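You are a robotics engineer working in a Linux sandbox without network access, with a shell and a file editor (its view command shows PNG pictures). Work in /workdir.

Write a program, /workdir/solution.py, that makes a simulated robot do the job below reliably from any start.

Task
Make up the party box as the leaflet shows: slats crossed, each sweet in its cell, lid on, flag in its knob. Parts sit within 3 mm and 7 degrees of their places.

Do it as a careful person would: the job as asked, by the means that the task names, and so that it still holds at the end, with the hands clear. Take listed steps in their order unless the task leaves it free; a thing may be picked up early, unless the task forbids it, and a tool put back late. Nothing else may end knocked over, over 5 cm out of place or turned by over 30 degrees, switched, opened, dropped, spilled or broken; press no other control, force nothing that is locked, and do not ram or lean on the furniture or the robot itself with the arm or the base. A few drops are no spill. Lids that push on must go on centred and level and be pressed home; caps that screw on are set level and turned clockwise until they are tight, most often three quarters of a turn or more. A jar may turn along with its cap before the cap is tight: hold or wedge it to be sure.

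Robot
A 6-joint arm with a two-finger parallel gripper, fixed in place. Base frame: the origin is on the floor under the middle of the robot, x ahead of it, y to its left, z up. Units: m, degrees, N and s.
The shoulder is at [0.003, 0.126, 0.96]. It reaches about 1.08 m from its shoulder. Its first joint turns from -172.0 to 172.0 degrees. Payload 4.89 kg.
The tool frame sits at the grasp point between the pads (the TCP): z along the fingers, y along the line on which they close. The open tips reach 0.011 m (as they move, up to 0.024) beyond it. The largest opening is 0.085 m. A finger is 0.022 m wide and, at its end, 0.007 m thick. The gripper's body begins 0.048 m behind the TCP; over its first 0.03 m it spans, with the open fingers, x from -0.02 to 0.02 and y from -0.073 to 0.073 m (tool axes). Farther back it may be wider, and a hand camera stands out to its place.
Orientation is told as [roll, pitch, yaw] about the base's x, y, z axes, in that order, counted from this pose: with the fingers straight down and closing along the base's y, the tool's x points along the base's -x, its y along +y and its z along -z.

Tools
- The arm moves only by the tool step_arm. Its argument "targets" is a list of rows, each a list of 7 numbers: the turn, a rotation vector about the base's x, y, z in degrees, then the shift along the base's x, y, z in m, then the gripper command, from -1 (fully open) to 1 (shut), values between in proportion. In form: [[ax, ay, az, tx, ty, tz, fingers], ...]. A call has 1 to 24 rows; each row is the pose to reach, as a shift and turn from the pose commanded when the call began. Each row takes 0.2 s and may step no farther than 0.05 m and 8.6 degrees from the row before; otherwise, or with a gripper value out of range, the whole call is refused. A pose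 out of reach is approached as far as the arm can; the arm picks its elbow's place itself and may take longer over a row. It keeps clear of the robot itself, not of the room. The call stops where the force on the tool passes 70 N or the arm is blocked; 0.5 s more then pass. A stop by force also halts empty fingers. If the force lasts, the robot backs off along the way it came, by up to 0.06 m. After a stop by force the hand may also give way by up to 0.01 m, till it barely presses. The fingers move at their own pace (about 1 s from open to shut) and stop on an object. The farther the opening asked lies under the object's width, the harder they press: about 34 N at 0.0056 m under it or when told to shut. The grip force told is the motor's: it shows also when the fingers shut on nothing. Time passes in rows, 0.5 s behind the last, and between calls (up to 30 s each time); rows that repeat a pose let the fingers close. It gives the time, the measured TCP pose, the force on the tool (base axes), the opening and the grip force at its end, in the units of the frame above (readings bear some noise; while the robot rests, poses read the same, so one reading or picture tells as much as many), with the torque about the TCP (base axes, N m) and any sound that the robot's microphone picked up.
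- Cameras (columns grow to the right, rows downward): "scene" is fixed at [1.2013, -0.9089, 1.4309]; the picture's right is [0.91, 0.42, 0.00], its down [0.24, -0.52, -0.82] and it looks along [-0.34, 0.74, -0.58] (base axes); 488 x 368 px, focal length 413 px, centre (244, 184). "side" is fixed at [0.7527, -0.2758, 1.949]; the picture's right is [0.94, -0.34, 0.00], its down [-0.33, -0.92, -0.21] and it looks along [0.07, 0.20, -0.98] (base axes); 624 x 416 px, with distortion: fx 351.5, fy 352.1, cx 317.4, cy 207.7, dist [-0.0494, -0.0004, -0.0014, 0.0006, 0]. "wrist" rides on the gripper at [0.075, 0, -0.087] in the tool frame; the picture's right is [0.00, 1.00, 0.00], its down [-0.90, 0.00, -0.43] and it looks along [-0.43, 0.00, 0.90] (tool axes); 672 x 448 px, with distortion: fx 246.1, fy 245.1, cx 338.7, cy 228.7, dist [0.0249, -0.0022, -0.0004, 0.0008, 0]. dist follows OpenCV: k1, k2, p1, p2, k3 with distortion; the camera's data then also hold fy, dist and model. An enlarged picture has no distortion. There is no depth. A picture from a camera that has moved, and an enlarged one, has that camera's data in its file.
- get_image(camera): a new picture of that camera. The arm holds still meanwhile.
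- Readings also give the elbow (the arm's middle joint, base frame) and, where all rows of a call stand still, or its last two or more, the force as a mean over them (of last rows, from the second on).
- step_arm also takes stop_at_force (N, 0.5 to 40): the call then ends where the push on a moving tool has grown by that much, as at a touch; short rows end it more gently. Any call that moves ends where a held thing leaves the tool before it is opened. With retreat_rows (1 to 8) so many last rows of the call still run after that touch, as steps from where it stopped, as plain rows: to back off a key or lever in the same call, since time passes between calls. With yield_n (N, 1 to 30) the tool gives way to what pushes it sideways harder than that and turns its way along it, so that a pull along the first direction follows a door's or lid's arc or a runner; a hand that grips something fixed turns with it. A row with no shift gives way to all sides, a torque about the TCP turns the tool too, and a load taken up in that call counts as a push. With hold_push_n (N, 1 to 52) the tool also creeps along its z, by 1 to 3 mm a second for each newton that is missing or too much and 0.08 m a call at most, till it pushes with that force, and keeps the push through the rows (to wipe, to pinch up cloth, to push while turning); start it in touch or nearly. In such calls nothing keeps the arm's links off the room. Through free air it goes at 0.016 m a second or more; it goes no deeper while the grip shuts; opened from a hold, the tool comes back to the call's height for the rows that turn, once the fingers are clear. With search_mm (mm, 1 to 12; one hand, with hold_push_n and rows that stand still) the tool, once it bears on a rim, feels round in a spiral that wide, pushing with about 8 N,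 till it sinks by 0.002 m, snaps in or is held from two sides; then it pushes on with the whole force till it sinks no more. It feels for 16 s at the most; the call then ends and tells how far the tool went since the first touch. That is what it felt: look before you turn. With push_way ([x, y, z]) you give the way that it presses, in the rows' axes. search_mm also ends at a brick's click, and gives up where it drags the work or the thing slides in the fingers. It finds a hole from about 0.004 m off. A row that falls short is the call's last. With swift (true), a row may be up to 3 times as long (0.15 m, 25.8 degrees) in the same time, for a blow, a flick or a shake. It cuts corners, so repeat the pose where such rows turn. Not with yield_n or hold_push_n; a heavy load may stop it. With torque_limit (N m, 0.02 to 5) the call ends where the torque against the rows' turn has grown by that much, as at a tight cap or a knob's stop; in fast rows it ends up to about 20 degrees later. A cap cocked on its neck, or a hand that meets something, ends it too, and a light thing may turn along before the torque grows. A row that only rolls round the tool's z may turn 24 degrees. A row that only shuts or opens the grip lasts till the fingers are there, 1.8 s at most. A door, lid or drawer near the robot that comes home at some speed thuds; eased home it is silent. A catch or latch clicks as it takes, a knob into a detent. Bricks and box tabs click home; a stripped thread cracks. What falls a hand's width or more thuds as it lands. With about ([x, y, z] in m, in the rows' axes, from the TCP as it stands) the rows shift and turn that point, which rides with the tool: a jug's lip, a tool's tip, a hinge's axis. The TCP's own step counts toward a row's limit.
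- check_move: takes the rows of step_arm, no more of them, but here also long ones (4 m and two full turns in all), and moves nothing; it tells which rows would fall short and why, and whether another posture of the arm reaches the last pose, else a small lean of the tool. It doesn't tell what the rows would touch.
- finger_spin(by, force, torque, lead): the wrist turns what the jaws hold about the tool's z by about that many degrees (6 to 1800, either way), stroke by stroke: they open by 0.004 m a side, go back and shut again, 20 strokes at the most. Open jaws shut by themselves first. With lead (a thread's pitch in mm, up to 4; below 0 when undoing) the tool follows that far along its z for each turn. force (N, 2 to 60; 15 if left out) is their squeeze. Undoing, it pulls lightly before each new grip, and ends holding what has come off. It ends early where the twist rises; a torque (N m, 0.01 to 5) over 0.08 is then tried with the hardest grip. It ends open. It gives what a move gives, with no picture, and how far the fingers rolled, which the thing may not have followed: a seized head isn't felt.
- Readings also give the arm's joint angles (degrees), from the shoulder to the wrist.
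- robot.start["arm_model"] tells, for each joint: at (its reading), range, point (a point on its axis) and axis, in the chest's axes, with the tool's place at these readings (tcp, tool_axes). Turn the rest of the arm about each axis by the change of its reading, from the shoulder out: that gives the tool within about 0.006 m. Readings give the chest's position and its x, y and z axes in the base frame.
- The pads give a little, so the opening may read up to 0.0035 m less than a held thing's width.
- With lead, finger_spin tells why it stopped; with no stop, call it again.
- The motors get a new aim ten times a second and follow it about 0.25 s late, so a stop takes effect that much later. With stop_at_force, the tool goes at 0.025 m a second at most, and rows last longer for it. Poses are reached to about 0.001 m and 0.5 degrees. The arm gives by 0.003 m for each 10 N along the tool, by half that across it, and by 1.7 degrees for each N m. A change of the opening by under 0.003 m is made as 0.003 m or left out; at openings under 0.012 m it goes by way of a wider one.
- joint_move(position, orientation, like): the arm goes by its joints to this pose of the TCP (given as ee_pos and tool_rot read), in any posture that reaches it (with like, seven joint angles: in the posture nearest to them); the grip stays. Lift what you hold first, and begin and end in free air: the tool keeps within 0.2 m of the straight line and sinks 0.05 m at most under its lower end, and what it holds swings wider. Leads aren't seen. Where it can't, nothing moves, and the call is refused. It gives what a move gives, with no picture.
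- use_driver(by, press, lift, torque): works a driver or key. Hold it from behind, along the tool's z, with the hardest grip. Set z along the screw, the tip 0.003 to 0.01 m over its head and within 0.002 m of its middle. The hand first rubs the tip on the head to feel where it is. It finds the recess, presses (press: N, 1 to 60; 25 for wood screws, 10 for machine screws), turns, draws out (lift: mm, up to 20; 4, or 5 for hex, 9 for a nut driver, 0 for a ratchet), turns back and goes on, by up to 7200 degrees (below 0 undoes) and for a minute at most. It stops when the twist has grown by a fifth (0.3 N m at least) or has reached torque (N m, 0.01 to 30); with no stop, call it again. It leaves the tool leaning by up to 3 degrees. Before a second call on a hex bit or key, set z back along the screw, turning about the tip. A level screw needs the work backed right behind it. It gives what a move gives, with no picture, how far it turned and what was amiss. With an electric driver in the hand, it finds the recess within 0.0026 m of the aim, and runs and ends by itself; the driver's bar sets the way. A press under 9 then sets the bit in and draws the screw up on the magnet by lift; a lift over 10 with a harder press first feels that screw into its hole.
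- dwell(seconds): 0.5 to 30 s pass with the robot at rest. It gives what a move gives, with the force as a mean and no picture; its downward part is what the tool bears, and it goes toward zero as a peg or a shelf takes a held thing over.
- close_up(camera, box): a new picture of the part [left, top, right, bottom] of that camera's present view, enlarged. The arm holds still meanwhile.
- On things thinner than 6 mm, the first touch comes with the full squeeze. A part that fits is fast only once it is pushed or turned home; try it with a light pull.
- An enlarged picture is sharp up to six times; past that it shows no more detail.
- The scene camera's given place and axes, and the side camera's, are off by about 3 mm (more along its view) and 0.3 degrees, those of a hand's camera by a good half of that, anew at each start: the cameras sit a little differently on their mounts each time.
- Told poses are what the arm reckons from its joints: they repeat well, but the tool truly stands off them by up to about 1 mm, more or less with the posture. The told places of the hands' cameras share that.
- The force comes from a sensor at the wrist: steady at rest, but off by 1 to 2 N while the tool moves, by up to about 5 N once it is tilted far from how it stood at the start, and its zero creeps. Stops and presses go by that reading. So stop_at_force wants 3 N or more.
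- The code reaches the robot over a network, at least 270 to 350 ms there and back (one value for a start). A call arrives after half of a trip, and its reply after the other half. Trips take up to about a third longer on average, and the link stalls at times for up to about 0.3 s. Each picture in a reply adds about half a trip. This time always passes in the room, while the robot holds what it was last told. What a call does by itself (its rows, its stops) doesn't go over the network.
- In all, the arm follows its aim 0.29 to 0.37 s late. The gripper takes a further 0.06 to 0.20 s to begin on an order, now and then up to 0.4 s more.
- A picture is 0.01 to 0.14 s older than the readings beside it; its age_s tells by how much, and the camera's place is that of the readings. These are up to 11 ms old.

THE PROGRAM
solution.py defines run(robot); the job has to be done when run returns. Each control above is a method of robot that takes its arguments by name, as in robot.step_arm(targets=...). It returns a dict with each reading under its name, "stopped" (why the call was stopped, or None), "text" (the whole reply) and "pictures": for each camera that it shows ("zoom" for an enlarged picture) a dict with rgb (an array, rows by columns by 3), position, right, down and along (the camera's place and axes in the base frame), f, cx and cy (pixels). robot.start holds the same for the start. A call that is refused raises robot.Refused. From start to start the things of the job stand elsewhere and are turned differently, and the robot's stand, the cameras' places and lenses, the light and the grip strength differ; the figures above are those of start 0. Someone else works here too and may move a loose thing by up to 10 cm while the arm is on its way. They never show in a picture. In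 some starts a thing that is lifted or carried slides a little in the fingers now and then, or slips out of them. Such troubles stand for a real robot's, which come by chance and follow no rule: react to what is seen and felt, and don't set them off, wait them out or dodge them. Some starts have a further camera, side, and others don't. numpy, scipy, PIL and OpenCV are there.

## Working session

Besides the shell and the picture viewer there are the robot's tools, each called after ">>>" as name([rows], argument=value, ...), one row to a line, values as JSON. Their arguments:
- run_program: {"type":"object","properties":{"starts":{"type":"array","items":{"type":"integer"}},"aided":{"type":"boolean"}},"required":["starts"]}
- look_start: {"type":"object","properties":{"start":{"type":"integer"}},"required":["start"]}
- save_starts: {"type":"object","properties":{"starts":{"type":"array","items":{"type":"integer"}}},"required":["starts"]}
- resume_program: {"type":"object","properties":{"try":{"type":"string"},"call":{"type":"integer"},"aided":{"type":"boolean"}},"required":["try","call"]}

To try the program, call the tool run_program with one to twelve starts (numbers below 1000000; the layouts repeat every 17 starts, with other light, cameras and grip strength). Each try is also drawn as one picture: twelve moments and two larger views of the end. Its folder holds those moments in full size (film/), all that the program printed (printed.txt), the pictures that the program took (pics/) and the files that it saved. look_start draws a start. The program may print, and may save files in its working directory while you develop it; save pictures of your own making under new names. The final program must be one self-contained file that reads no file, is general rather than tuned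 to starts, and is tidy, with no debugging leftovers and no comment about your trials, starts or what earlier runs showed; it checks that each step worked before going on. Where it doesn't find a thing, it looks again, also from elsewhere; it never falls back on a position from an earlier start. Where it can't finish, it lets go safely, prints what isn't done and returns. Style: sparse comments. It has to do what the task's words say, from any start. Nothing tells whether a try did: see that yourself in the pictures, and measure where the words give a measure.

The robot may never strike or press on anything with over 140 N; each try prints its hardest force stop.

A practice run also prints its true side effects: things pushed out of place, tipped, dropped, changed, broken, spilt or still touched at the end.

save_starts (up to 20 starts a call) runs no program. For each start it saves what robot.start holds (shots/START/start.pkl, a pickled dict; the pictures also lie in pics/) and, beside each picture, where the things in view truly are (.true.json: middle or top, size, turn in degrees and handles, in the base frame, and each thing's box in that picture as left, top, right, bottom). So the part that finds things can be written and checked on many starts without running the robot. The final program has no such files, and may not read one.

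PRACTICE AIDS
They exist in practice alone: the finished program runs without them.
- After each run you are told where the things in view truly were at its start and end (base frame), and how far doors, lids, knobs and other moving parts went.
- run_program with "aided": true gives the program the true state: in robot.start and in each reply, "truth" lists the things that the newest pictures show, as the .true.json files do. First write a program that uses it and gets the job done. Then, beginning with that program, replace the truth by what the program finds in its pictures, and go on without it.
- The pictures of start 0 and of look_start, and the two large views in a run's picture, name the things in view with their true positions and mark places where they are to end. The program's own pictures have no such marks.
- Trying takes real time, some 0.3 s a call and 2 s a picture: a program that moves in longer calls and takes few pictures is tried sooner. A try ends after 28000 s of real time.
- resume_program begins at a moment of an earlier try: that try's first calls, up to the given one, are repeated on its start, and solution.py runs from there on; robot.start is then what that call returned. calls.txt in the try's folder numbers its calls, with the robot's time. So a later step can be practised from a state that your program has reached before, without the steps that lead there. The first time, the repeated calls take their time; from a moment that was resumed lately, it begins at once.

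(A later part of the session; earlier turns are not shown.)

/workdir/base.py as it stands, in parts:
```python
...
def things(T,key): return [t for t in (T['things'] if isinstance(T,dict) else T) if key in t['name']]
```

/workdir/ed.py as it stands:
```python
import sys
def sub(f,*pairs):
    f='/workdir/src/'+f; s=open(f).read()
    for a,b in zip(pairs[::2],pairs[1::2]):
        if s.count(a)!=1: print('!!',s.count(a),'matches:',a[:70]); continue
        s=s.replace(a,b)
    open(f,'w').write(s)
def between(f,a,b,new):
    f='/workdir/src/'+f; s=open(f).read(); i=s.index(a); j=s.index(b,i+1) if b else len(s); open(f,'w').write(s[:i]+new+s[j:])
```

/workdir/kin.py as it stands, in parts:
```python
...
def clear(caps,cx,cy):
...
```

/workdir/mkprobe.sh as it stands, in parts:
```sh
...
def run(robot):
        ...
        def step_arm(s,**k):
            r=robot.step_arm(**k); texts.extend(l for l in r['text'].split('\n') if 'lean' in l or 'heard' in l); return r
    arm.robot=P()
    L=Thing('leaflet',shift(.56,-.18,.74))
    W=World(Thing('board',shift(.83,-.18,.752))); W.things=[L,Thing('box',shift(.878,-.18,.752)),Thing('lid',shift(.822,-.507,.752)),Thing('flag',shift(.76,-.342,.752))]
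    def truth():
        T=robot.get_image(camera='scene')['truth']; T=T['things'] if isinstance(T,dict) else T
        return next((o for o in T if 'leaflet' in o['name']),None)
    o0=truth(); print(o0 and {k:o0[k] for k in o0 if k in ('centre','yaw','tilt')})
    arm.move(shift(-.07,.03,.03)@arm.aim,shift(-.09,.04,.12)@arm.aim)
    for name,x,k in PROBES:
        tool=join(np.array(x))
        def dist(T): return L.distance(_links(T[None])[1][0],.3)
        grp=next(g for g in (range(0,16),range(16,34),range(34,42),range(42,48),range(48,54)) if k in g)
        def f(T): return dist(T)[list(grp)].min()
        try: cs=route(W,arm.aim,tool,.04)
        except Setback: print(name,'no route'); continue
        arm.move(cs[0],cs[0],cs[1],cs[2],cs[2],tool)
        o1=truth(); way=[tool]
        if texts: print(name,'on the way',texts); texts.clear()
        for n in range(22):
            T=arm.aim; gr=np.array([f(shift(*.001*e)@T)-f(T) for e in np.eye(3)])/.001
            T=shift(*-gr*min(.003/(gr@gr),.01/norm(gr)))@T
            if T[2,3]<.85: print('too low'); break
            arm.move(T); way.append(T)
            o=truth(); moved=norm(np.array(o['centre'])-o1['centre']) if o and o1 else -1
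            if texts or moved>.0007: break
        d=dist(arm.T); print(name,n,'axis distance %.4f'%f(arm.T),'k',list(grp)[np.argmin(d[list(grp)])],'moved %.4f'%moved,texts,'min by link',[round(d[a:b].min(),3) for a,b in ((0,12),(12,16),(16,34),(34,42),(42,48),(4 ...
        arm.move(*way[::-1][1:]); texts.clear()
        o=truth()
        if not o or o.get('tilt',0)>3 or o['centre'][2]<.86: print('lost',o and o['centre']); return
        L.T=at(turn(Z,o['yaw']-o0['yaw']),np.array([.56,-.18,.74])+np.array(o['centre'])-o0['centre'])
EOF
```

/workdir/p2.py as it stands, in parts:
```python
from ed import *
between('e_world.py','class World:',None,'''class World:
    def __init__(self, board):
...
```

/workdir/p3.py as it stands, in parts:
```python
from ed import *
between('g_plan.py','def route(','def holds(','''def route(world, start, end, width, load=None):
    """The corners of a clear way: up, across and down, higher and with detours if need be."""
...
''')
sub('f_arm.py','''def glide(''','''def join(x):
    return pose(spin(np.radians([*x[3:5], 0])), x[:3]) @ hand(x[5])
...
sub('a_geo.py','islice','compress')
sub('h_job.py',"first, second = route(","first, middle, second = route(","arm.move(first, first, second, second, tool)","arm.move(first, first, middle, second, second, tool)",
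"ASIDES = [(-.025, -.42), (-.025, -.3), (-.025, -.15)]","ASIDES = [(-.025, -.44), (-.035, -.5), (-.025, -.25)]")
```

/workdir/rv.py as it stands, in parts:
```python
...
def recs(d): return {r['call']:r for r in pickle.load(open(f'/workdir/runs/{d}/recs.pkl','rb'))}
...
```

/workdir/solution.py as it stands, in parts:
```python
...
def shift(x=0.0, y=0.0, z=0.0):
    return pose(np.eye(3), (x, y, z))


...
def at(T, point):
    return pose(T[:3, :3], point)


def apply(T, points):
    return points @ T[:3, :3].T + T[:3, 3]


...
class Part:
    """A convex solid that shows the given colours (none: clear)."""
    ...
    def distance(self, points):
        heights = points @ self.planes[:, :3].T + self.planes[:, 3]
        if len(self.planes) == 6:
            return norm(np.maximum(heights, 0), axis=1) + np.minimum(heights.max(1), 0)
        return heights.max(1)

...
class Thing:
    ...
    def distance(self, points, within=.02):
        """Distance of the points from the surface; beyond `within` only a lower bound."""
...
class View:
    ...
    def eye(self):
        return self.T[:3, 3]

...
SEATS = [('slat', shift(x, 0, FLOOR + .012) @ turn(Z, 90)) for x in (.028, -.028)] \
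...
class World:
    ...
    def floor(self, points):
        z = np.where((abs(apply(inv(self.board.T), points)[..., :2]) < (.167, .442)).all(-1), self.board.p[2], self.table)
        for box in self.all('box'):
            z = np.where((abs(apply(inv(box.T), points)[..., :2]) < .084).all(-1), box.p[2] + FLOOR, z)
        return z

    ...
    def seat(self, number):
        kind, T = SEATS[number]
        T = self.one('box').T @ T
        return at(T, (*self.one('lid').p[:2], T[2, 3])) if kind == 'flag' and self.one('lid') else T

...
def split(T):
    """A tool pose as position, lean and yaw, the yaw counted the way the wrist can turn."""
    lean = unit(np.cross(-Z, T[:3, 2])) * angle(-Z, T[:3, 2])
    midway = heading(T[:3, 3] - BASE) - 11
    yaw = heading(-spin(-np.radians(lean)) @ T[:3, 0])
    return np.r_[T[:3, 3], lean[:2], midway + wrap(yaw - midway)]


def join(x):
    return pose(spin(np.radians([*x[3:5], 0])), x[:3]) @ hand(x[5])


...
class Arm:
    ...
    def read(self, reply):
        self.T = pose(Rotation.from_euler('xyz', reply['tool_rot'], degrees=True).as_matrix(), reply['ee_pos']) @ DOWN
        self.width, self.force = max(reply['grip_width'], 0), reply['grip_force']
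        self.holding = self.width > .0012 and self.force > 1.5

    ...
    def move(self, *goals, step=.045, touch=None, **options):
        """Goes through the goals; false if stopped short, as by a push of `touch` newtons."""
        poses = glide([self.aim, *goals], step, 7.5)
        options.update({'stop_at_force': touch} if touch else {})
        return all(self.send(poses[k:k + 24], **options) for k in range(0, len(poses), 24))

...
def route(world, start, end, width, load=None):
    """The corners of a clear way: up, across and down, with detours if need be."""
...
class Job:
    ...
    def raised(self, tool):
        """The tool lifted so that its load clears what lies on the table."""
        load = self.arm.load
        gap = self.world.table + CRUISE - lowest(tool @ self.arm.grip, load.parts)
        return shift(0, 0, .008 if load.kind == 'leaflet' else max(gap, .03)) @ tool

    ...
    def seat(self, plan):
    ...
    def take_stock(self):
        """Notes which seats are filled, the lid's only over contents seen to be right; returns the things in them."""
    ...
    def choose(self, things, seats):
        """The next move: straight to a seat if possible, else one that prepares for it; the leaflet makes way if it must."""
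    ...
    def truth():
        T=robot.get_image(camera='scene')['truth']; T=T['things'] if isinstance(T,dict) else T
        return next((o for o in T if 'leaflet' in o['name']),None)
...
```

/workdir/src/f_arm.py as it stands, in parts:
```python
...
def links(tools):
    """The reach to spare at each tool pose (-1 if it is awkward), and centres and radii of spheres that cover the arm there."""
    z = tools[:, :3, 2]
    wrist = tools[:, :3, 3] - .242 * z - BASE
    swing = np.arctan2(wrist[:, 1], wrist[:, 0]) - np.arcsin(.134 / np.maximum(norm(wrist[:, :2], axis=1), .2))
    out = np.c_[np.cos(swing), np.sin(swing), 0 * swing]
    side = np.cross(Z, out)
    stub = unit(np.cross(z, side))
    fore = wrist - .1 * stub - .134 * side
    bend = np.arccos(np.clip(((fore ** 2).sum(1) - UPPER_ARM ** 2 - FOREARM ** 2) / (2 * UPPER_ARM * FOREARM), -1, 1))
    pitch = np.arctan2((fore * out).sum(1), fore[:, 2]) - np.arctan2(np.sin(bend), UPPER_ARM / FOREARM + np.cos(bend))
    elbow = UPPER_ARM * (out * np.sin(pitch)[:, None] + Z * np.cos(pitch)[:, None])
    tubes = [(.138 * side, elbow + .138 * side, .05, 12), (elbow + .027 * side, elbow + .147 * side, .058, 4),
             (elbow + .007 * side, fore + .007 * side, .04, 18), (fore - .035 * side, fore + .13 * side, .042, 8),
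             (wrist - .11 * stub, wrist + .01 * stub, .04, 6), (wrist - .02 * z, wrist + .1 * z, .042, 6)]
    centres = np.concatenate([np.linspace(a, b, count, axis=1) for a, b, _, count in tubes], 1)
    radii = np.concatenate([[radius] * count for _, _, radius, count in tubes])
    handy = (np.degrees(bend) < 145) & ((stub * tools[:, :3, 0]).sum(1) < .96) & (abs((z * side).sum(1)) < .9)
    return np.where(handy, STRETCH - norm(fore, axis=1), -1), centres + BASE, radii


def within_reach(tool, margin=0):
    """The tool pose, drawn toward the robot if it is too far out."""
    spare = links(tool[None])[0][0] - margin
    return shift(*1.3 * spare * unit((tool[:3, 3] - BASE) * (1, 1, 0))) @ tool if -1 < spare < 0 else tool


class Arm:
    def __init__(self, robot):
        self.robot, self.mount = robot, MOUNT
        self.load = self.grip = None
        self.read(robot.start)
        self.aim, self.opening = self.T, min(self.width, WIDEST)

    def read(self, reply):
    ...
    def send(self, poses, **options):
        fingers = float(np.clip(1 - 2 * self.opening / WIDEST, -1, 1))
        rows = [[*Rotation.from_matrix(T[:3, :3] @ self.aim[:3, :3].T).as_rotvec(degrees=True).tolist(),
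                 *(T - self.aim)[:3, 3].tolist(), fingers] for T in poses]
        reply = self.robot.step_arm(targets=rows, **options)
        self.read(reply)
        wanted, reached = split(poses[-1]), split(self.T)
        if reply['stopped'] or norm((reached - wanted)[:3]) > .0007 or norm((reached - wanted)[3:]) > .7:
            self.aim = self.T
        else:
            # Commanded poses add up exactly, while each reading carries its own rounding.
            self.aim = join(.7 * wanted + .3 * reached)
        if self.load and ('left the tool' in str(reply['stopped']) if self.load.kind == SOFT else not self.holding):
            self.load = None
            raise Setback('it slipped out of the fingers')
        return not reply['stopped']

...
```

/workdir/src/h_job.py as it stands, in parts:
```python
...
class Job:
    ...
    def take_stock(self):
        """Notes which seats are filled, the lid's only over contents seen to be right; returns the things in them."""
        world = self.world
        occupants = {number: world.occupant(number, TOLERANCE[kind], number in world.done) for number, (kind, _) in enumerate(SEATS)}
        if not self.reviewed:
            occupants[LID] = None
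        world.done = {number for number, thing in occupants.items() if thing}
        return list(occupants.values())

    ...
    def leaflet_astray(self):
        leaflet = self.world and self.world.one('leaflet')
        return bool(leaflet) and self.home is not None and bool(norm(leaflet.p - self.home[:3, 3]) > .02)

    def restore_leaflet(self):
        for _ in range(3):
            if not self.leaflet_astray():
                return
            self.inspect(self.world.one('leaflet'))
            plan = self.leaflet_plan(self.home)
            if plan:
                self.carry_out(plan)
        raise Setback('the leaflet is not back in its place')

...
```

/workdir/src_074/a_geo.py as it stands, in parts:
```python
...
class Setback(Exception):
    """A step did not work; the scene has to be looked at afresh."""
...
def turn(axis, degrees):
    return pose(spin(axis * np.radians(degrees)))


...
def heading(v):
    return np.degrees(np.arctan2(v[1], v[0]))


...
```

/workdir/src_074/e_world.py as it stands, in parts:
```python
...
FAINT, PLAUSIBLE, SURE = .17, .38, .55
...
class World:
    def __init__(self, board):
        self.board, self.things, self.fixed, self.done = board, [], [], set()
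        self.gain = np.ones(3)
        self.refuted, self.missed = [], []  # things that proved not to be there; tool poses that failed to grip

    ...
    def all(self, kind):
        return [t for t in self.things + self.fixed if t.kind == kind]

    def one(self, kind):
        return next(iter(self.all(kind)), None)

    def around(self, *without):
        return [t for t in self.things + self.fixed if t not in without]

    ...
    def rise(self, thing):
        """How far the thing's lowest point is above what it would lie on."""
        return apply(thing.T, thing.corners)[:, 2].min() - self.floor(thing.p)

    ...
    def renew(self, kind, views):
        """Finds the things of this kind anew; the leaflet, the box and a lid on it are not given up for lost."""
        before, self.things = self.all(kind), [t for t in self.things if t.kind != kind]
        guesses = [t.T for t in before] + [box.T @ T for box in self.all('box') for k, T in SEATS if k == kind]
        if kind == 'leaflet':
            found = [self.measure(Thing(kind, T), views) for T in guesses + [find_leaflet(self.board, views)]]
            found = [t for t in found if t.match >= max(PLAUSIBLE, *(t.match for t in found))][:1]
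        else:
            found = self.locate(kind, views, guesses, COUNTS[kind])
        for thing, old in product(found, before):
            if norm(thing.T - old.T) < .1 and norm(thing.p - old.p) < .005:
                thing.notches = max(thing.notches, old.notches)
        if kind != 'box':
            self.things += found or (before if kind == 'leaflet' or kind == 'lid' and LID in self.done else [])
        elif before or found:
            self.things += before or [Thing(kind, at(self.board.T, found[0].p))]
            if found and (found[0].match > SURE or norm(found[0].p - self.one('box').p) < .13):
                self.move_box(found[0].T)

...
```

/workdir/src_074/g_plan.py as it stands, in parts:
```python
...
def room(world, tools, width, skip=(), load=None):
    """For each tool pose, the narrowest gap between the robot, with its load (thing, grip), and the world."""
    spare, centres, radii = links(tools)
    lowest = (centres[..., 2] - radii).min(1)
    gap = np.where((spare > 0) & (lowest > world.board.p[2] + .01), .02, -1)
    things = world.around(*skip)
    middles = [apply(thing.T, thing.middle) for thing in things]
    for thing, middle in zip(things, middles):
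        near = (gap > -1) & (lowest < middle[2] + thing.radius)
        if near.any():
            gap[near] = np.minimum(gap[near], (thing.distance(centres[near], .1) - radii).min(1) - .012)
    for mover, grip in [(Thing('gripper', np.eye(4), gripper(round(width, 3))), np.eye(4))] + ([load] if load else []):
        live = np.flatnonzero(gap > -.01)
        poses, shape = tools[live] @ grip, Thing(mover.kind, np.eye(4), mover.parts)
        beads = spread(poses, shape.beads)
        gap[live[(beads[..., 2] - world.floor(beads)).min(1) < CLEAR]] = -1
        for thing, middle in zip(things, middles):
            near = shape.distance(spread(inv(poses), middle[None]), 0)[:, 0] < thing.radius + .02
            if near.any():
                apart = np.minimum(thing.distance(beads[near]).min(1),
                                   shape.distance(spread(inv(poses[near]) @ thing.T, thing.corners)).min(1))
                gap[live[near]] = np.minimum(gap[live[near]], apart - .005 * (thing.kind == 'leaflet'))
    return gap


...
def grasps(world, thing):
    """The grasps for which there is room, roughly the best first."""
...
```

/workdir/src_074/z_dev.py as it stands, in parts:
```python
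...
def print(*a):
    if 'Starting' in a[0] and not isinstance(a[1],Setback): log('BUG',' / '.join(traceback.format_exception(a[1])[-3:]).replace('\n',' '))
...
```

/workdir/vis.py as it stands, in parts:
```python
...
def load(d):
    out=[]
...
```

>>> resume_program(try="075_start227", call=160, aided=true)

```text
start 227: the program ran to its end; ended at 448 s after 32 calls; force stops 0; side effects: sweets brigadeiro1 is still touched; picture: runs/080_start227/film.png
truly, at the start (base frame, m): divider slat middle [0.81, 0.115, 0.764], turned -180.0 degrees; divider slat middle [0.81, 0.155, 0.764], turned -180.0 degrees; divider slat middle [0.81, 0.195, 0.764], turned -180.0 degrees; divider slat middle [0.81, 0.235, 0.764], turned -180.0 degrees; chocolate sweet middle [1.041, 0.067, 0.756], turned 98.0 degrees; chocolate sweet middle [0.775, 0.311, 0.757], turned -11.0 degrees; chocolate sweet middle [0.693, -0.076, 0.769], turned 161.0 degrees; chocolate sweet middle [0.966, -0.414, 0.769], turned -125.0 degrees; coconut sweet middle [1.029, -0.037, 0.757], turned -105.0 degrees; coconut sweet middle [0.814, -0.013, 0.769], turned 14.0 degrees; peanut fudge middle [0.877, -0.045, 0.768], turned -12.0 degrees; peanut fudge middle [0.745, -0.011, 0.768], turned 122.0 degrees; strawberry sweet middle [0.84, 0.316, 0.757], turned -49.0 degrees; window lid middle [0.822, -0.507, 0.785], turned 173.0 degrees; little flag middle [0.76, -0.342, 0.794], turned 90.0 degrees; sweets leaflet middle [0.56, -0.18, 0.873], turned 90.0 degrees
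truly, at the end (base frame, m): divider slat middle [0.906, -0.18, 0.77], turned 90.0 degrees; divider slat middle [0.85, -0.18, 0.77], turned -90.0 degrees; divider slat middle [0.878, -0.152, 0.77], turned -180.0 degrees; divider slat middle [0.878, -0.209, 0.77], turned 180.0 degrees; chocolate sweet middle [1.041, 0.067, 0.756], turned 98.0 degrees; chocolate sweet middle [0.893, -0.484, 0.89], turned -62.0 degrees; chocolate sweet middle [0.822, -0.236, 0.775], turned 170.0 degrees; chocolate sweet middle [0.966, -0.414, 0.769], turned -125.0 degrees; coconut sweet middle [1.029, -0.037, 0.757], turned -105.0 degrees; coconut sweet middle [0.814, -0.013, 0.769], turned 14.0 degrees; peanut fudge middle [0.877, -0.045, 0.768], turned -12.0 degrees; peanut fudge middle [0.745, -0.011, 0.768], turned 122.0 degrees; strawberry sweet middle [0.84, 0.316, 0.757], turned -49.0 degrees; window lid middle [0.822, -0.507, 0.785], turned 173.0 degrees; little flag middle [0.76, -0.343, 0.794], turned 90.0 degrees; sweets box middle [0.878, -0.18, 0.768], turned 90.0 degrees
None
too low
fore75 13 axis distance 0.0598 k 27 moved -1.0000 [] min by link [np.float64(0.157), np.float64(0.154), np.float64(0.06), np.float64(0.147), np.float64(0.162), np.float64(0.261)]
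lost None
```

```bash
cd /workdir; python - <<'EOF'
s=open('mkprobe.sh').read()
s=s.replace("robot.get_image(camera='scene')['truth']","robot.close_up(camera='scene',box=[75,55,225,230])['truth']")
s=s.replace("            T=shift(*-gr*min(","            if T[2,3]<.86: gr[2]=min(gr[2],0)\n            T=shift(*-gr*min(")
s=s.replace("if T[2,3]<.85: print('too low'); break","if T[2,3]<.84: print('too low'); break")
s=s.replace("round(d[a:b].min(),3)","round(float(d[a:b].min()),3)")
s=s.replace("        if not o or o.get('tilt',0)>3 or o['centre'][2]<.86: print('lost',o and o['centre']); return\n","        if not o or not o0: print('unseen'); continue\n        if o.get('tilt',0)>3 or o['centre'][2]<.86: print('lost',o and o['centre']); return\n")
s=s.replace("o0=truth(); print","arm.move(shift(-.07,.03,.03)@arm.aim,shift(-.09,.04,.12)@arm.aim); o0=truth(); print").replace("    arm.move(shift(-.07,.03,.03)@arm.aim,shift(-.09,.04,.12)@arm.aim)\n    for","    for")
open('mkprobe.sh','w').write(s)
EOF
./mkprobe.sh "[('fore20', [1.0237, 0.2921, 0.907, 0.0, -62.8381, 0.0], 20), ('fore45', [0.9948, 0.1791, 0.9446, 0.0, -62.0836, 0.0], 24),  ('w1mid', [0.6872, 0.1306, 0.9446, 0.0, -40.7735, 0.0], 37), ('w1cap', [0.6552, 0.2367, 0.9741, 0.0, -48.4045, 0.0], 34),('fore75', [0.8857, -0.4846, 0.9012, 0.0, -33.6218, 0.0], 28),('w2', [0.7066, -0.4982, 0.9729, 0.0, -47.4662, 0.0], 42)]"; python -m py_compile solution.py
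```

```text
(no output)
```

>>> resume_program(try="075_start227", call=160, aided=true)

```text
start 227: the program ran to its end; ended at 652 s after 238 calls; force stops 0; side effects: sweets brigadeiro1 is still touched; picture: runs/081_start227/film.png
truly, at the start (base frame, m): divider slat middle [0.81, 0.115, 0.764], turned -180.0 degrees; divider slat middle [0.81, 0.155, 0.764], turned -180.0 degrees; divider slat middle [0.81, 0.195, 0.764], turned -180.0 degrees; divider slat middle [0.81, 0.235, 0.764], turned -180.0 degrees; chocolate sweet middle [1.041, 0.067, 0.756], turned 98.0 degrees; chocolate sweet middle [0.775, 0.311, 0.757], turned -11.0 degrees; chocolate sweet middle [0.693, -0.076, 0.769], turned 161.0 degrees; chocolate sweet middle [0.966, -0.414, 0.769], turned -125.0 degrees; coconut sweet middle [1.029, -0.037, 0.757], turned -105.0 degrees; coconut sweet middle [0.814, -0.013, 0.769], turned 14.0 degrees; peanut fudge middle [0.877, -0.045, 0.768], turned -12.0 degrees; peanut fudge middle [0.745, -0.011, 0.768], turned 122.0 degrees; strawberry sweet middle [0.84, 0.316, 0.757], turned -49.0 degrees; window lid middle [0.822, -0.507, 0.785], turned 173.0 degrees; little flag middle [0.76, -0.342, 0.794], turned 90.0 degrees; sweets leaflet middle [0.56, -0.18, 0.873], turned 90.0 degrees
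truly, at the end (base frame, m): divider slat middle [0.906, -0.18, 0.77], turned 90.0 degrees; divider slat middle [0.85, -0.18, 0.77], turned -90.0 degrees; divider slat middle [0.878, -0.152, 0.77], turned -180.0 degrees; divider slat middle [0.878, -0.209, 0.77], turned 180.0 degrees; chocolate sweet middle [1.041, 0.067, 0.756], turned 98.0 degrees; chocolate sweet middle [0.717, -0.498, 0.963], turned -68.0 degrees; chocolate sweet middle [0.822, -0.236, 0.775], turned 170.0 degrees; chocolate sweet middle [0.966, -0.414, 0.769], turned -125.0 degrees; coconut sweet middle [1.029, -0.037, 0.757], turned -105.0 degrees; coconut sweet middle [0.814, -0.013, 0.769], turned 14.0 degrees; peanut fudge middle [0.877, -0.045, 0.768], turned -12.0 degrees; peanut fudge middle [0.745, -0.011, 0.768], turned 122.0 degrees; strawberry sweet middle [0.84, 0.316, 0.757], turned -49.0 degrees; window lid middle [0.822, -0.507, 0.785], turned 173.0 degrees; little flag middle [0.76, -0.343, 0.794], turned 90.0 degrees; sweets leaflet middle [0.561, -0.204, 0.873], turned 91.0 degrees
None
fore20 21 axis distance 0.0314 k 18 moved -1.0000 [] min by link [0.165, 0.062, 0.031, 0.237, 0.286, 0.304]
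unseen
fore45 21 axis distance 0.0336 k 25 moved -1.0000 ['the forearm leant on something, up to 8 N'] min by link [0.247, 0.213, 0.034, 0.059, 0.135, 0.181]
unseen
w1mid 2 axis distance 0.0738 k 37 moved -1.0000 ['the forearm leant on something, up to 5 N'] min by link [0.308, 0.353, 0.074, 0.074, 0.126, 0.138]
unseen
w1cap 21 axis distance 0.0241 k 34 moved -1.0000 [] min by link [0.318, 0.326, 0.062, 0.024, 0.187, 0.206]
unseen
fore75 21 axis distance 0.0423 k 25 moved -1.0000 [] min by link [0.093, 0.09, 0.042, 0.184, 0.203, 0.301]
unseen
w2 14 axis distance 0.0437 k 42 moved 0.0000 ['the forearm leant on something, up to 5 N'] min by link [0.285, 0.33, 0.156, 0.051, 0.044, 0.131]
unseen
```

```bash
cd /workdir; cat > mkprobe.sh <<'EOS'
#!/bin/bash
cd /workdir; cp final_074.py solution.py; cat >> solution.py <<EOF
PROBES=$1
EOF
cat >> solution.py <<'EOF'
_links=links
BIG=np.r_[[.07]*12,[.07]*4,[.06]*18,[.055]*8,[.055]*6,[.05]*6]
def links(t):
    s,c,r=_links(t); return s,c,BIG
def run(robot):
    arm=Arm(robot); arm.opening=.032
    texts=[]
    class P:
        def step_arm(s,**k):
            r=robot.step_arm(**k); texts.extend(l for l in r['text'].split('\n') if 'lean' in l or 'heard' in l); return r
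    arm.robot=P()
    L=Thing('leaflet',shift(.56,-.18,.74))
    W=World(Thing('board',shift(.83,-.18,.752))); W.things=[L,Thing('box',shift(.878,-.18,.752)),Thing('lid',shift(.822,-.507,.752)),Thing('flag',shift(.76,-.342,.752))]
    def pic():
        p=robot.close_up(camera='scene',box=[70,50,230,235])['pictures']['zoom']; return p,cv2.cvtColor(p['rgb'],cv2.COLOR_RGB2GRAY)
    arm.move(shift(-.07,.03,.03)@arm.aim,shift(-.09,.04,.12)@arm.aim)
    for name,x,k in PROBES:
        tool=join(np.array(x))
        def dist(T): return L.distance(_links(T[None])[1][0],.3)
        grp=next(g for g in (range(0,16),range(16,34),range(34,42),range(42,48),range(48,54)) if k in g)
        def f(T): return dist(T)[list(grp)].min()
        def grad(T): return np.array([f(shift(*.001*e)@T)-f(T) for e in np.eye(3)])/.001
        gr=grad(tool); tool=shift(*gr*max(.095-f(tool),0)/(gr@gr))@tool
        try: cs=route(W,arm.aim,tool,.04)
        except Setback: print(name,'no route'); continue
        arm.move(cs[0],cs[0],cs[1],cs[2],cs[2],tool)
        way=[tool]; p,g0=pic()
        pr=lambda P:(lambda q:q[:,:2]/q[:,2:]*p['f']+[p['cx'],p['cy']])((P-np.array(p['position']))@np.array([p['right'],p['down'],p['along']]).T)
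        mask=np.zeros_like(g0); cv2.fillConvexPoly(mask,cv2.convexHull(pr(apply(L.T,L.parts[0].points)).astype(np.int32)),255); mask=cv2.erode(mask,np.ones((15,15)))
        cs=_links(tool[None])[1][0]
        for u in pr(cs): cv2.circle(mask,tuple(u.astype(int).tolist()),int(.09*p['f']/1.1),0,-1)
        pts=cv2.goodFeaturesToTrack(g0,80,.05,8,mask=mask)
        if texts: print(name,'on the way',texts); texts.clear()
        for n in range(22):
            T=arm.aim; gr=grad(T)
            if T[2,3]<.86: gr[2]=min(gr[2],0)
            T=shift(*-gr*min(.003/(gr@gr),.01/norm(gr)))@T
            arm.move(T); way.append(T)
            q,st,_=cv2.calcOpticalFlowPyrLK(g0,pic()[1],pts,None); moved=float(np.percentile(norm((q-pts)[st[:,0]>0,0],axis=1),60))*1.15/p['f']
            if texts or moved>.0005: break
        d=dist(arm.T); print(name,n,len(pts),'axis distance %.4f'%f(arm.T),'k',list(grp)[np.argmin(d[list(grp)])],'moved %.4f'%moved,texts,'by link',[round(float(d[a:b].min()),3) for a,b in ((0,12),(12,16),(16,34),(34,42),(42,48),(48,54))],arm.T[:3,3].round(3)); texts.clear()
        arm.move(*way[::-1][1:]); texts.clear()
EOF
EOS
./mkprobe.sh "[('w1mid', [0.6872, 0.1306, 0.9446, 0.0, -40.7735, 0.0], 37),('fore20', [1.0237, 0.2921, 0.907, 0.0, -62.8381, 0.0], 20), ('fore45', [0.9948, 0.1791, 0.9446, 0.0, -62.0836, 0.0], 24), ('w1cap', [0.6552, 0.2367, 0.9741, 0.0, -48.4045, 0.0], 34),('fore75', [0.8857, -0.4846, 0.9012, 0.0, -33.6218, 0.0], 28),('w2', [0.7066, -0.4982, 0.9729, 0.0, -47.4662, 0.0], 42)]"; python -m py_compile solution.py
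```

```text
(no output)
```

>>> resume_program(try="075_start227", call=160)

```text
start 227: the program ran to its end; ended at 647 s after 227 calls; force stops 0; side effects: sweets brigadeiro1 is still touched; picture: runs/082_start227/film.png
truly, at the start (base frame, m): divider slat middle [0.81, 0.115, 0.764], turned -180.0 degrees; divider slat middle [0.81, 0.155, 0.764], turned -180.0 degrees; divider slat middle [0.81, 0.195, 0.764], turned -180.0 degrees; divider slat middle [0.81, 0.235, 0.764], turned -180.0 degrees; chocolate sweet middle [1.041, 0.067, 0.756], turned 98.0 degrees; chocolate sweet middle [0.775, 0.311, 0.757], turned -11.0 degrees; chocolate sweet middle [0.693, -0.076, 0.769], turned 161.0 degrees; chocolate sweet middle [0.966, -0.414, 0.769], turned -125.0 degrees; coconut sweet middle [1.029, -0.037, 0.757], turned -105.0 degrees; coconut sweet middle [0.814, -0.013, 0.769], turned 14.0 degrees; peanut fudge middle [0.877, -0.045, 0.768], turned -12.0 degrees; peanut fudge middle [0.745, -0.011, 0.768], turned 122.0 degrees; strawberry sweet middle [0.84, 0.316, 0.757], turned -49.0 degrees; window lid middle [0.822, -0.507, 0.785], turned 173.0 degrees; little flag middle [0.76, -0.342, 0.794], turned 90.0 degrees; sweets leaflet middle [0.56, -0.18, 0.873], turned 90.0 degrees
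truly, at the end (base frame, m): divider slat middle [0.906, -0.18, 0.77], turned 90.0 degrees; divider slat middle [0.85, -0.18, 0.77], turned -90.0 degrees; divider slat middle [0.878, -0.152, 0.77], turned -180.0 degrees; divider slat middle [0.878, -0.209, 0.77], turned 180.0 degrees; chocolate sweet middle [1.041, 0.067, 0.756], turned 98.0 degrees; chocolate sweet middle [0.714, -0.499, 0.967], turned -72.0 degrees; chocolate sweet middle [0.822, -0.236, 0.775], turned 170.0 degrees; chocolate sweet middle [0.966, -0.414, 0.769], turned -125.0 degrees; coconut sweet middle [1.029, -0.037, 0.757], turned -105.0 degrees; coconut sweet middle [0.814, -0.013, 0.769], turned 14.0 degrees; peanut fudge middle [0.877, -0.045, 0.768], turned -12.0 degrees; peanut fudge middle [0.745, -0.011, 0.768], turned 122.0 degrees; strawberry sweet middle [0.84, 0.316, 0.757], turned -49.0 degrees; window lid middle [0.822, -0.507, 0.785], turned 173.0 degrees; little flag middle [0.76, -0.343, 0.794], turned 90.0 degrees; sweets leaflet middle [0.563, -0.183, 0.873], turned 90.0 degrees
w1mid 8 80 axis distance 0.0695 k 37 moved 0.0004 ['the forearm leant on something, up to 11 N'] by link [0.305, 0.351, 0.07, 0.07, 0.123, 0.138] [0.697 0.132 0.936]
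fore20 13 80 axis distance 0.0548 k 18 moved 0.0022 [] by link [0.188, 0.087, 0.055, 0.237, 0.3, 0.362] [1.068 0.264 0.876]
fore45 20 80 axis distance 0.0359 k 25 moved 0.0011 ['the forearm leant on something, up to 7 N'] by link [0.245, 0.21, 0.036, 0.064, 0.139, 0.186] [0.91  0.16  0.856]
w1cap 21 80 axis distance 0.0292 k 34 moved 0.0000 [] by link [0.304, 0.329, 0.066, 0.029, 0.191, 0.208] [0.706 0.224 0.932]
fore75 20 80 axis distance 0.0409 k 24 moved 0.0000 ['the upper arm leant on something, up to 22 N'] by link [0.085, 0.081, 0.041, 0.19, 0.208, 0.307] [ 0.953 -0.479  0.862]
w2 16 80 axis distance 0.0453 k 42 moved 0.0003 ['the forearm leant on something, up to 12 N'] by link [0.285, 0.33, 0.157, 0.053, 0.045, 0.133] [ 0.725 -0.485  0.937]
```

```bash
cd /workdir; cp final_074.py solution.py; nproc; python - <<'EOF'
from ed import sub
sub('f_arm.py',
'''    tubes = [(.138 * side, elbow + .138 * side, .05, 12), (elbow + .027 * side, elbow + .147 * side, .058, 4),
             (elbow + .007 * side, fore + .007 * side, .04, 18), (fore - .035 * side, fore + .13 * side, .042, 8),
             (wrist - .11 * stub, wrist + .01 * stub, .04, 6), (wrist - .02 * z, wrist + .1 * z, .042, 6)]
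''',
'''    tubes = [(.138 * side, elbow + .138 * side, .08, 12), (elbow + .027 * side, elbow + .167 * side, .086, 5),
             (elbow + .007 * side, fore + .007 * side, .046, 18), (fore + .005 * side, fore + .065 * side, .067, 3),
             (fore - .025 * side, fore + .13 * side, .048, 8), (wrist - .11 * stub, wrist + .01 * stub, .046, 6),
             (wrist - .02 * z, wrist + .1 * z, .044, 6)]
''')
EOF
cat src/[a-y]_*.py > newsol.py
cat > t62.py <<'EOF'
import sys, glob, pickle, re, importlib, numpy as np
from multiprocessing import Pool
def pick():
    best={}
    for f in sorted(glob.glob('runs/0[3-6]*/recs.pkl')):
        n=int(re.findall(r'start(\d+)',f)[0])%17
        try: R=pickle.load(open(f,'rb'))
        except Exception: continue
        r=next((r for r in R[9:14] if r['things'] and len(r['things'])==17 and not r['done'] and r['home'] is not None),None)
        if r: best[n]=(f,r)
    return best
def job(a):
    mod,n,r=a; S=importlib.import_module(mod); np.set_printoptions(precision=2,suppress=True)
    W=S.World(S.Thing('board',r['board'])); W.things=[S.Thing(k,T) for k,T,_ in r['things']]
    W.fixed=[S.Thing(k,T,[S.Part(c,'yellow')] if k=='cloth' else None) for k,T,c in r['fixed']]
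    J=S.Job.__new__(S.Job); J.world=W; J.home=r['home']; J.reviewed=True
    J.arm=type('A',(),{})(); J.arm.aim=r['T']; out=[]; noroute=0
    for it in range(45):
        for t in W.things: t.inspected=True
        seated=J.take_stock(); seats=next((set(s)-W.done for s in S.STEPS if set(s)-W.done),None)
        if not seats: break
        loose=[t for t in W.things if t not in seated and t.kind in {S.SEATS[k][0] for k in seats}]
        p=J.choose(loose,seats)
        if not p: out.append('STUCK:'+loose[0].kind+str(loose[0].p)+'T%.0f'%loose[0].tilt); k=min(k for k in seats if S.SEATS[k][0]==loose[0].kind); loose[0].T=W.seat(k); continue
        put=p.goal.T@np.linalg.inv(p.grasp.grip)
        try:
            S.route(W,J.arm.aim,p.grasp.tool@S.shift(0,0,-.05),p.grasp.opening)
            J.arm.load=p.thing; J.arm.grip=p.grasp.grip
            S.route(W,S.within_reach(J.raised(p.grasp.tool)),J.raised(put),p.grasp.width,(p.thing,p.grasp.grip))
        except S.Setback: out.append('NOROUTE:'+p.thing.kind); noroute+=1
        J.arm.aim=S.within_reach(S.shift(0,0,.015)@put@S.shift(0,0,-.04))
        p.thing.T=p.goal.T if p.goal.seat is None else (S.at(p.goal.T,W.seat(p.goal.seat)[:3,3]))
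        if p.goal.seat is None and p.thing.kind in S.CELLS and p.thing.tilt<36: p.thing.T=S.shift(*p.thing.p[:2],float(W.floor(p.thing.p))+.017)
        out.append(('L' if p.thing.kind=='leaflet' else p.thing.kind[:2]+('' if p.goal.seat is not None else '*'))+('%d'%p.cost if p.cost>4 and p.goal.seat is not None else ''))
    return mod,n,' '.join(out)
if __name__=='__main__':
    B=pick(); print(sorted(B))
    with Pool(int(sys.argv[1])) as P:
        for mod,n,o in P.imap(job,[(m,n,B[n][1]) for n in sorted(B) for m in sys.argv[2:]]): print(n,mod[:3],o,flush=True)
EOF
export OMP_NUM_THREADS=1 OPENBLAS_NUM_THREADS=1; time timeout 560 python t62.py $(nproc) final_074 newsol
```

```text
2
[0, 1, 2, 3, 4, 5, 6, 7, 8, 9, 10, 11, 12, 13, 14, 15, 16]
0 fin sl sl sl sl ch ch ch ch* ch* ch co co st fu fu li fl
0 new sl sl sl sl ch ch4 ch ch* ch* ch co co st fu fu li fl
1 fin sl sl sl sl ch ch ch ch* ch* ch* ch co co st fu fu li fl
1 new sl sl sl sl ch ch ch ch* ch* ch* ch co co st fu fu li fl
2 fin sl sl sl sl ch ch ch L ch* ch* ch co co st fu fu li fl
2 new sl sl sl sl ch ch ch5 L ch* ch* ch co co st fu fu li fl
3 fin sl sl sl sl ch ch ch ch co co st fu fu li fl
3 new sl sl sl sl ch ch ch ch co co st fu fu li fl
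4 fin sl sl sl sl ch ch ch ch co co st fu fu li fl
4 new sl sl sl sl ch4 ch ch ch co co st fu fu li fl
5 fin sl sl sl sl ch ch ch ch* ch* ch co co* co* co st fu fu li fl
5 new sl sl sl sl ch ch ch ch* ch* ch co co* co* co st fu fu NOROUTE:lid li fl
6 fin sl sl sl sl ch ch L ch4 ch* ch* ch co co* co* co st fu fu li fl
real	9m20.012s
user	0m1.107s
sys	0m0.136s
```

```bash
cd /workdir; pkill -f t62.py; python - <<'EOF'
s=open('t62.py').read()
s=s.replace("for m in sys.argv[2:]]","for m in sys.argv[2:3] if str(n) in sys.argv[3:]]").replace("P.imap(","P.imap_unordered(")
s=s.replace("    mod,n,r=a;","    import time; t0=time.time(); mod,n,r=a;").replace("return mod,n,' '.join(out)","return mod,n,' '.join(out)+' %.0fs'%(time.time()-t0)")
s=s.replace("        try:\n            S.route(W,J.arm.aim","        try:\n            leg=1; S.route(W,J.arm.aim").replace("J.arm.load=p.thing;","leg=2; J.arm.load=p.thing;").replace("out.append('NOROUTE:'+p.thing.kind)","pickle.dump((W,J.arm.aim,tuple(p.grasp),tuple(p.goal),W.things.index(p.thing)),open(f'noroute_{n}_{it}.pkl','wb')); out.append(f'NOROUTE{leg}:'+p.thing.kind)")
s=s.replace("        p=J.choose(loose,seats)\n","        p=J.choose(loose,seats); open(f'prog_{n}.txt','w').write(' '.join(out)+' %.0fs\\n'%(time.time()-t0))\n")
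open('t62.py','w').write(s)
EOF
export OMP_NUM_THREADS=1 OPENBLAS_NUM_THREADS=1; nohup python t62.py 2 newsol 5 6 7 8 9 10 11 12 13 14 15 16 > t62.out 2>&1 &
sleep 100; cat t62.out prog_*.txt
```

```text
[0, 1, 2, 3, 4, 5, 6, 7, 8, 9, 10, 11, 12, 13, 14, 15, 16]
6 new sl sl sl sl ch ch L ch4 ch* ch* ch co co* co* co st fu fu li fl 41s
7 new sl sl sl sl ch ch ch L ch co co st fu fu li fl 15s
8 new sl sl sl sl ch ch L ch4 ch co co st fu fu li fl 15s
5 new sl sl sl sl ch ch ch ch* ch* ch co co* co* co st fu fu li fl 76s
9 new sl sl sl sl ch14 ch ch ch co co* co* co st fu fu li fl 23s
 1s
sl sl sl sl 5s
sl sl sl sl ch ch ch ch* ch* ch co co* co* co st fu fu li 76s
sl sl sl sl ch ch L ch4 ch* ch* ch co co* co* co st fu fu li 41s
sl sl sl sl ch ch ch L ch co co st fu fu li 15s
sl sl sl sl ch ch L ch4 ch co co st fu fu li 14s
sl sl sl sl ch14 ch ch ch co co* co* co st fu fu li 23s
```

```bash
cd /workdir; python - <<'EOF'
from ed import sub
sub('f_arm.py',
'''        self.load = self.grip = None
        self.read(robot.start)
''',
'''        self.load = self.grip = None
        self.brushed = False
        self.read(robot.start)
''',
'''        self.read(reply)
        wanted, reached''',
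'''        self.read(reply)
        self.brushed |= 'arm leant' in reply['text']
        wanted, reached''')
sub('e_world.py',
'''        self.gain = np.ones(3)
''',
'''        self.gain, self.berth = np.ones(3), .01
''',
'''            found = [t for t in found if t.match >= max(PLAUSIBLE, *(t.match for t in found))][:1]
''',
'''            found = [t for t in found if t.match >= max(PLAUSIBLE, *(t.match for t in found))][:1]
            if not found and sum(t.kind == kind for t in self.refuted) > 3:
                found = [Thing(kind, shift(*t.p[:2])) for t in before]
''',
'''        """Finds the things of this kind anew; the leaflet, the box and a lid on it are not given up for lost."""
''',
'''        """Finds the things of this kind anew. The box and a lid on it are never given up for lost;
        the leaflet is taken to be on the floor once it has been looked for again and again."""
''')
sub('g_plan.py',
'''(thing.distance(centres[near], .1) - radii).min(1) - .012)''',
'''(thing.distance(centres[near], .13) - radii).min(1) - world.berth)''')
sub('h_job.py',
'''            if not self.leaflet_astray():
                return
''',
'''            if not self.leaflet_astray() or self.world.rise(self.world.one('leaflet')) < -.1:
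                return
''',
'''        world = self.world
        seated = self.take_stock()
''',
'''        world = self.world
        if self.arm.brushed:
            self.arm.brushed, world.berth = False, min(world.berth + .004, .022)
            raise Setback('the arm has brushed against something')
        seated = self.take_stock()
''')
EOF
diff -r src src_074 | grep -c '^[<>]'; cat t62.out; sed -n 10,24p src/g_plan.py
```

```text
23
[0, 1, 2, 3, 4, 5, 6, 7, 8, 9, 10, 11, 12, 13, 14, 15, 16]
6 new sl sl sl sl ch ch L ch4 ch* ch* ch co co* co* co st fu fu li fl 41s
7 new sl sl sl sl ch ch ch L ch co co st fu fu li fl 15s
8 new sl sl sl sl ch ch L ch4 ch co co st fu fu li fl 15s
5 new sl sl sl sl ch ch ch ch* ch* ch co co* co* co st fu fu li fl 76s
9 new sl sl sl sl ch14 ch ch ch co co* co* co st fu fu li fl 23s
11 new sl sl sl sl ch ch L ch ch co co4 st fu fu li fl 15s
12 new sl sl sl sl ch ch L ch5 ch4 co co* co* co st fu fu li fl 25s


def room(world, tools, width, skip=(), load=None):
    """For each tool pose, the narrowest gap between the robot, with its load (thing, grip), and the world."""
    spare, centres, radii = links(tools)
    lowest = (centres[..., 2] - radii).min(1)
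    gap = np.where((spare > 0) & (lowest > world.board.p[2] + .01), .02, -1)
    things = world.around(*skip)
    middles = [apply(thing.T, thing.middle) for thing in things]
    for thing, middle in zip(things, middles):
        near = (gap > -1) & (lowest < middle[2] + thing.radius)
        if near.any():
            gap[near] = np.minimum(gap[near], (thing.distance(centres[near], .13) - radii).min(1) - world.berth)
    for mover, grip in [(Thing('gripper', np.eye(4), gripper(round(width, 3))), np.eye(4))] + ([load] if load else []):
        live = np.flatnonzero(gap > -.01)
```

```bash
cd /workdir; sed -i 's/np.ones(3), .01$/np.ones(3), .012/' src/e_world.py; sed -i 's/world.berth + .004, .022/world.berth + .004, .024/' src/h_job.py; sleep 60; cat t62.out | tail -n +9; tail prog_10.txt
```

```text
10 new sl sl* STUCK:slat[0.81 0.02 0.77]T153 sl sl4 ch ch ch STUCK:chocolate[ 0.91 -0.17  0.77]T0 co co st fu fu li fl 128s
sl sl* STUCK:slat[0.81 0.02 0.77]T153 sl sl4 ch ch ch STUCK:chocolate[ 0.91 -0.17  0.77]T0 co co st fu fu li 128s
```

```bash
cd /workdir; cat > t63.py <<'EOF'
from t62 import *
B=pick(); np.set_printoptions(precision=3,suppress=True,linewidth=200)
for n in (9,10):
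    f,r=B[n]; print(f,r['call'])
    for k,T,_ in r['things']: print('  ',k,T[:3,3],'T%.0f'%np.degrees(np.arccos(np.clip(T[2,2],-1,1))),end=';')
    print([(k,T[:3,3]) for k,T,c in r['fixed']])
EOF
python t63.py; sleep 45; cat t62.out | tail -n +10; tail prog_1[3-6].txt
```

```text
runs/048_start43/recs.pkl 22
   leaflet [ 0.559 -0.132  0.744] T0;   box [ 0.876 -0.128  0.755] T0;   lid [ 0.832 -0.468  0.755] T0;   flag [ 0.761 -0.284  0.753] T8;   slat [0.813 0.166 0.767] T0;   slat [0.811 0.285 0.766] T169;   slat [0.813 0.247 0.767] T180;   slat [0.814 0.207 0.767] T0;   chocolate [ 1.033 -0.089  0.76 ] T0;   chocolate [0.871 0.096 0.773] T0;   chocolate [ 0.734 -0.009  0.772] T0;   chocolate [0.973 0.03  0.773] T0;   coconut [0.801 0.026 0.772] T0;   coconut [1.026 0.101 0.761] T110;   strawberry [0.801 0.096 0.773] T0;   fudge [0.718 0.111 0.773] T0;   fudge [0.873 0.011 0.772] T0;[('cloth', array([0., 0., 0.])), ('rack', array([0.813, 0.166, 0.768])), ('rack', array([0.811, 0.285, 0.768])), ('rack', array([0.813, 0.247, 0.768])), ('rack', array([0.814, 0.207, 0.768])), ('stand', array([ 0.761, -0.284,  0.756]))]
runs/056_start61/recs.pkl 22
   leaflet [ 0.459 -0.18   0.751] T0;   box [ 0.774 -0.183  0.759] T0;   lid [ 0.657 -0.54   0.761] T2;   flag [ 0.664 -0.339  0.762] T4;   slat [0.716 0.153 0.767] T8;   slat [0.716 0.232 0.772] T172;   slat [0.715 0.192 0.771] T175;   slat [0.716 0.112 0.769] T177;   chocolate [ 0.633 -0.024  0.778] T0;   chocolate [ 0.839 -0.428  0.778] T0;   chocolate [ 0.591 -0.09   0.779] T0;   chocolate [ 0.913 -0.168  0.767] T0;   coconut [0.618 0.03  0.779] T0;   coconut [ 0.918 -0.013  0.767] T0;   strawberry [0.743 0.284 0.767] T0;   fudge [0.699 0.074 0.779] T0;   fudge [ 0.724 -0.036  0.779] T0;[('cloth', array([0., 0., 0.])), ('rack',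 array([0.716, 0.153, 0.774])), ('rack', array([0.716, 0.232, 0.774])), ('rack', array([0.715, 0.192, 0.774])), ('rack', array([0.716, 0.112, 0.774])), ('stand', array([ 0.664, -0.339,  0.762]))]
14 new sl sl sl sl ch ch ch ch co co st fu fu li fl 15s
15 new sl sl sl sl ch ch ch6 L ch4 co co st fu fu li fl 16s
16 new sl sl sl sl ch4 ch ch4 L ch4 co co st fu fu li fl 16s
==> prog_13.txt <==
sl sl sl sl* sl* sl* sl* sl* sl* sl* sl* sl* 123s

==> prog_14.txt <==
sl sl sl sl ch ch ch ch co co st fu fu li 15s

==> prog_15.txt <==
sl sl sl sl ch ch ch6 L ch4 co co st fu fu li 16s

==> prog_16.txt <==
sl sl sl sl ch4 ch ch4 L ch4 co co st fu fu li 16s
```

```bash
cd /workdir; pkill -f t62.py; cat src/[a-y]_*.py > newsol.py; python - <<'EOF'
s=open('t62.py').read()
s=s.replace("    J=S.Job.__new__","""    dz=.752-W.board.p[2]; W.board.T=S.shift(0,0,dz)@W.board.T
    for t in W.fixed: t.T=S.shift(0,0,dz)@t.T
    for t in W.things:
        if t.kind in S.CELLS and t.tilt>30: t.T=S.shift(0,0,-W.rise(t))@t.T; continue
        t.T=S.at(S.turn(S.Z,S.heading(t.T[:3,0])),t.p); t.T=S.shift(0,0,-W.rise(t))@t.T
    J=S.Job.__new__""")
s=s.replace("for m in sys.argv[2:3]","for m in sys.argv[2].split(',')").replace("f'prog_{n}.txt'","f'prog_{n}{mod[0]}.txt'")
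open('t62.py','w').write(s)
EOF
rm prog_*; export OMP_NUM_THREADS=1 OPENBLAS_NUM_THREADS=1; timeout 170 python t62.py 2 newsol,final_074 9 10 13; tail prog_*
```

```text
[0, 1, 2, 3, 4, 5, 6, 7, 8, 9, 10, 11, 12, 13, 14, 15, 16]
==> prog_9f.txt <==
sl sl sl* sl* sl* sl* sl* sl* sl* sl* sl* 156s

==> prog_9n.txt <==
sl sl sl* sl* sl* sl* sl* sl* sl* sl* sl* 165s
```

```bash
cd /workdir; pkill -f t62.py; python - <<'EOF'
s=open('t62.py').read()
s=s.replace("    J=S.Job.__new__","""    for t in sorted(W.all('slat')[:4],key=lambda t:t.p[1])[2:]: t.T=t.T@S.turn(S.X,180)
    J=S.Job.__new__""")
open('t62.py','w').write(s)
EOF
rm prog_*; export OMP_NUM_THREADS=1 OPENBLAS_NUM_THREADS=1; timeout 120 python t62.py 2 newsol,final_074 9 10 13; tail prog_*
```

```text
[0, 1, 2, 3, 4, 5, 6, 7, 8, 9, 10, 11, 12, 13, 14, 15, 16]
9 new sl sl sl sl ch11 ch ch ch co co* co* co st fu fu li fl 19s
9 fin sl sl sl sl ch4 ch ch ch co co* co* co st fu fu li fl 20s
10 new sl sl4 sl sl ch ch ch STUCK:chocolate[ 0.91 -0.17  0.76]T0 co co st fu fu li fl 35s
10 fin sl sl4 sl sl ch ch ch STUCK:chocolate[ 0.91 -0.17  0.76]T0 co co st fu fu li fl 39s
13 new sl sl sl sl ch ch L ch STUCK:chocolate[ 1.1  -0.21  0.76]T100 co co st fu fu li fl 13s
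13 fin sl sl sl sl ch ch L ch ch* ch* ch co co st fu fu li fl 16s
==> prog_10f.txt <==
sl sl4 sl sl ch ch ch STUCK:chocolate[ 0.91 -0.17  0.76]T0 co co st fu fu li 39s

==> prog_10n.txt <==
sl sl4 sl sl ch ch ch STUCK:chocolate[ 0.91 -0.17  0.76]T0 co co st fu fu li 34s

==> prog_13f.txt <==
sl sl sl sl ch ch L ch ch* ch* ch co co st fu fu li 16s

==> prog_13n.txt <==
sl sl sl sl ch ch L ch STUCK:chocolate[ 1.1  -0.21  0.76]T100 co co st fu fu li 13s

==> prog_9f.txt <==
sl sl sl sl ch4 ch ch ch co co* co* co st fu fu li 19s

==> prog_9n.txt <==
sl sl sl sl ch11 ch ch ch co co* co* co st fu fu li 19s
```

```bash
cd /workdir; cat > t64.py <<'EOF'
from t62 import *
import newsol as N, final_074 as O
np.set_printoptions(precision=3,suppress=True,linewidth=200)
B=pick(); pickle.dump(B,open('B.pkl','wb'))
def world(S,r):
    W=S.World(S.Thing('board',r['board'])); W.things=[S.Thing(k,T) for k,T,_ in r['things']]
    W.fixed=[S.Thing(k,T,[S.Part(c,'yellow')] if k=='cloth' else None) for k,T,c in r['fixed']]
    dz=.752-W.board.p[2]; W.board.T=S.shift(0,0,dz)@W.board.T
    for t in W.fixed: t.T=S.shift(0,0,dz)@t.T
    for t in W.things:
        if t.kind in S.CELLS and t.tilt>30: t.T=S.shift(0,0,-W.rise(t))@t.T; continue
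        t.T=S.at(S.turn(S.Z,S.heading(t.T[:3,0])),t.p); t.T=S.shift(0,0,-W.rise(t))@t.T
    return W
if __name__=='__main__':
    f,r=B[13]; W=world(O,r); L=W.one('leaflet'); L.T=L.T@O.shift(-.03,-.49)
    t=max(W.all('chocolate'),key=lambda t:t.p[0]); print(f,t.p,t.tilt,t.T[:3,2],W.one('box').p)
    gs=list(O.grasps(W,t)); print(len(gs))
    for g in gs[:40:4]:
        sp,c,rad=N.links(g.tool[None]); c=c[0]
        gaps={o.kind:(o.distance(c,.2)-rad) for o in W.around(t)}
        k=min(gaps,key=lambda k:gaps[k].min())
        print('%.1f'%g.cost,O.split(g.tool)[3:],'spare %.3f'%sp[0],'lowest %.3f'%(c[:,2]-rad).min(),np.argmin(c[:,2]-rad),k,'%.3f'%gaps[k].min(),np.argmin(gaps[k]),c[35])
EOF
python t64.py
```

```text
runs/056_start64/recs.pkl [ 1.095 -0.214  0.758] 99.57407801557342 [ 0.985  0.037 -0.166] [ 0.925 -0.079  0.758]
4
4.6 [   1.484  -39.972 -177.874] spare 0.004 lowest 0.829 35 flag -0.006 37 [ 0.803 -0.308  0.896]
```

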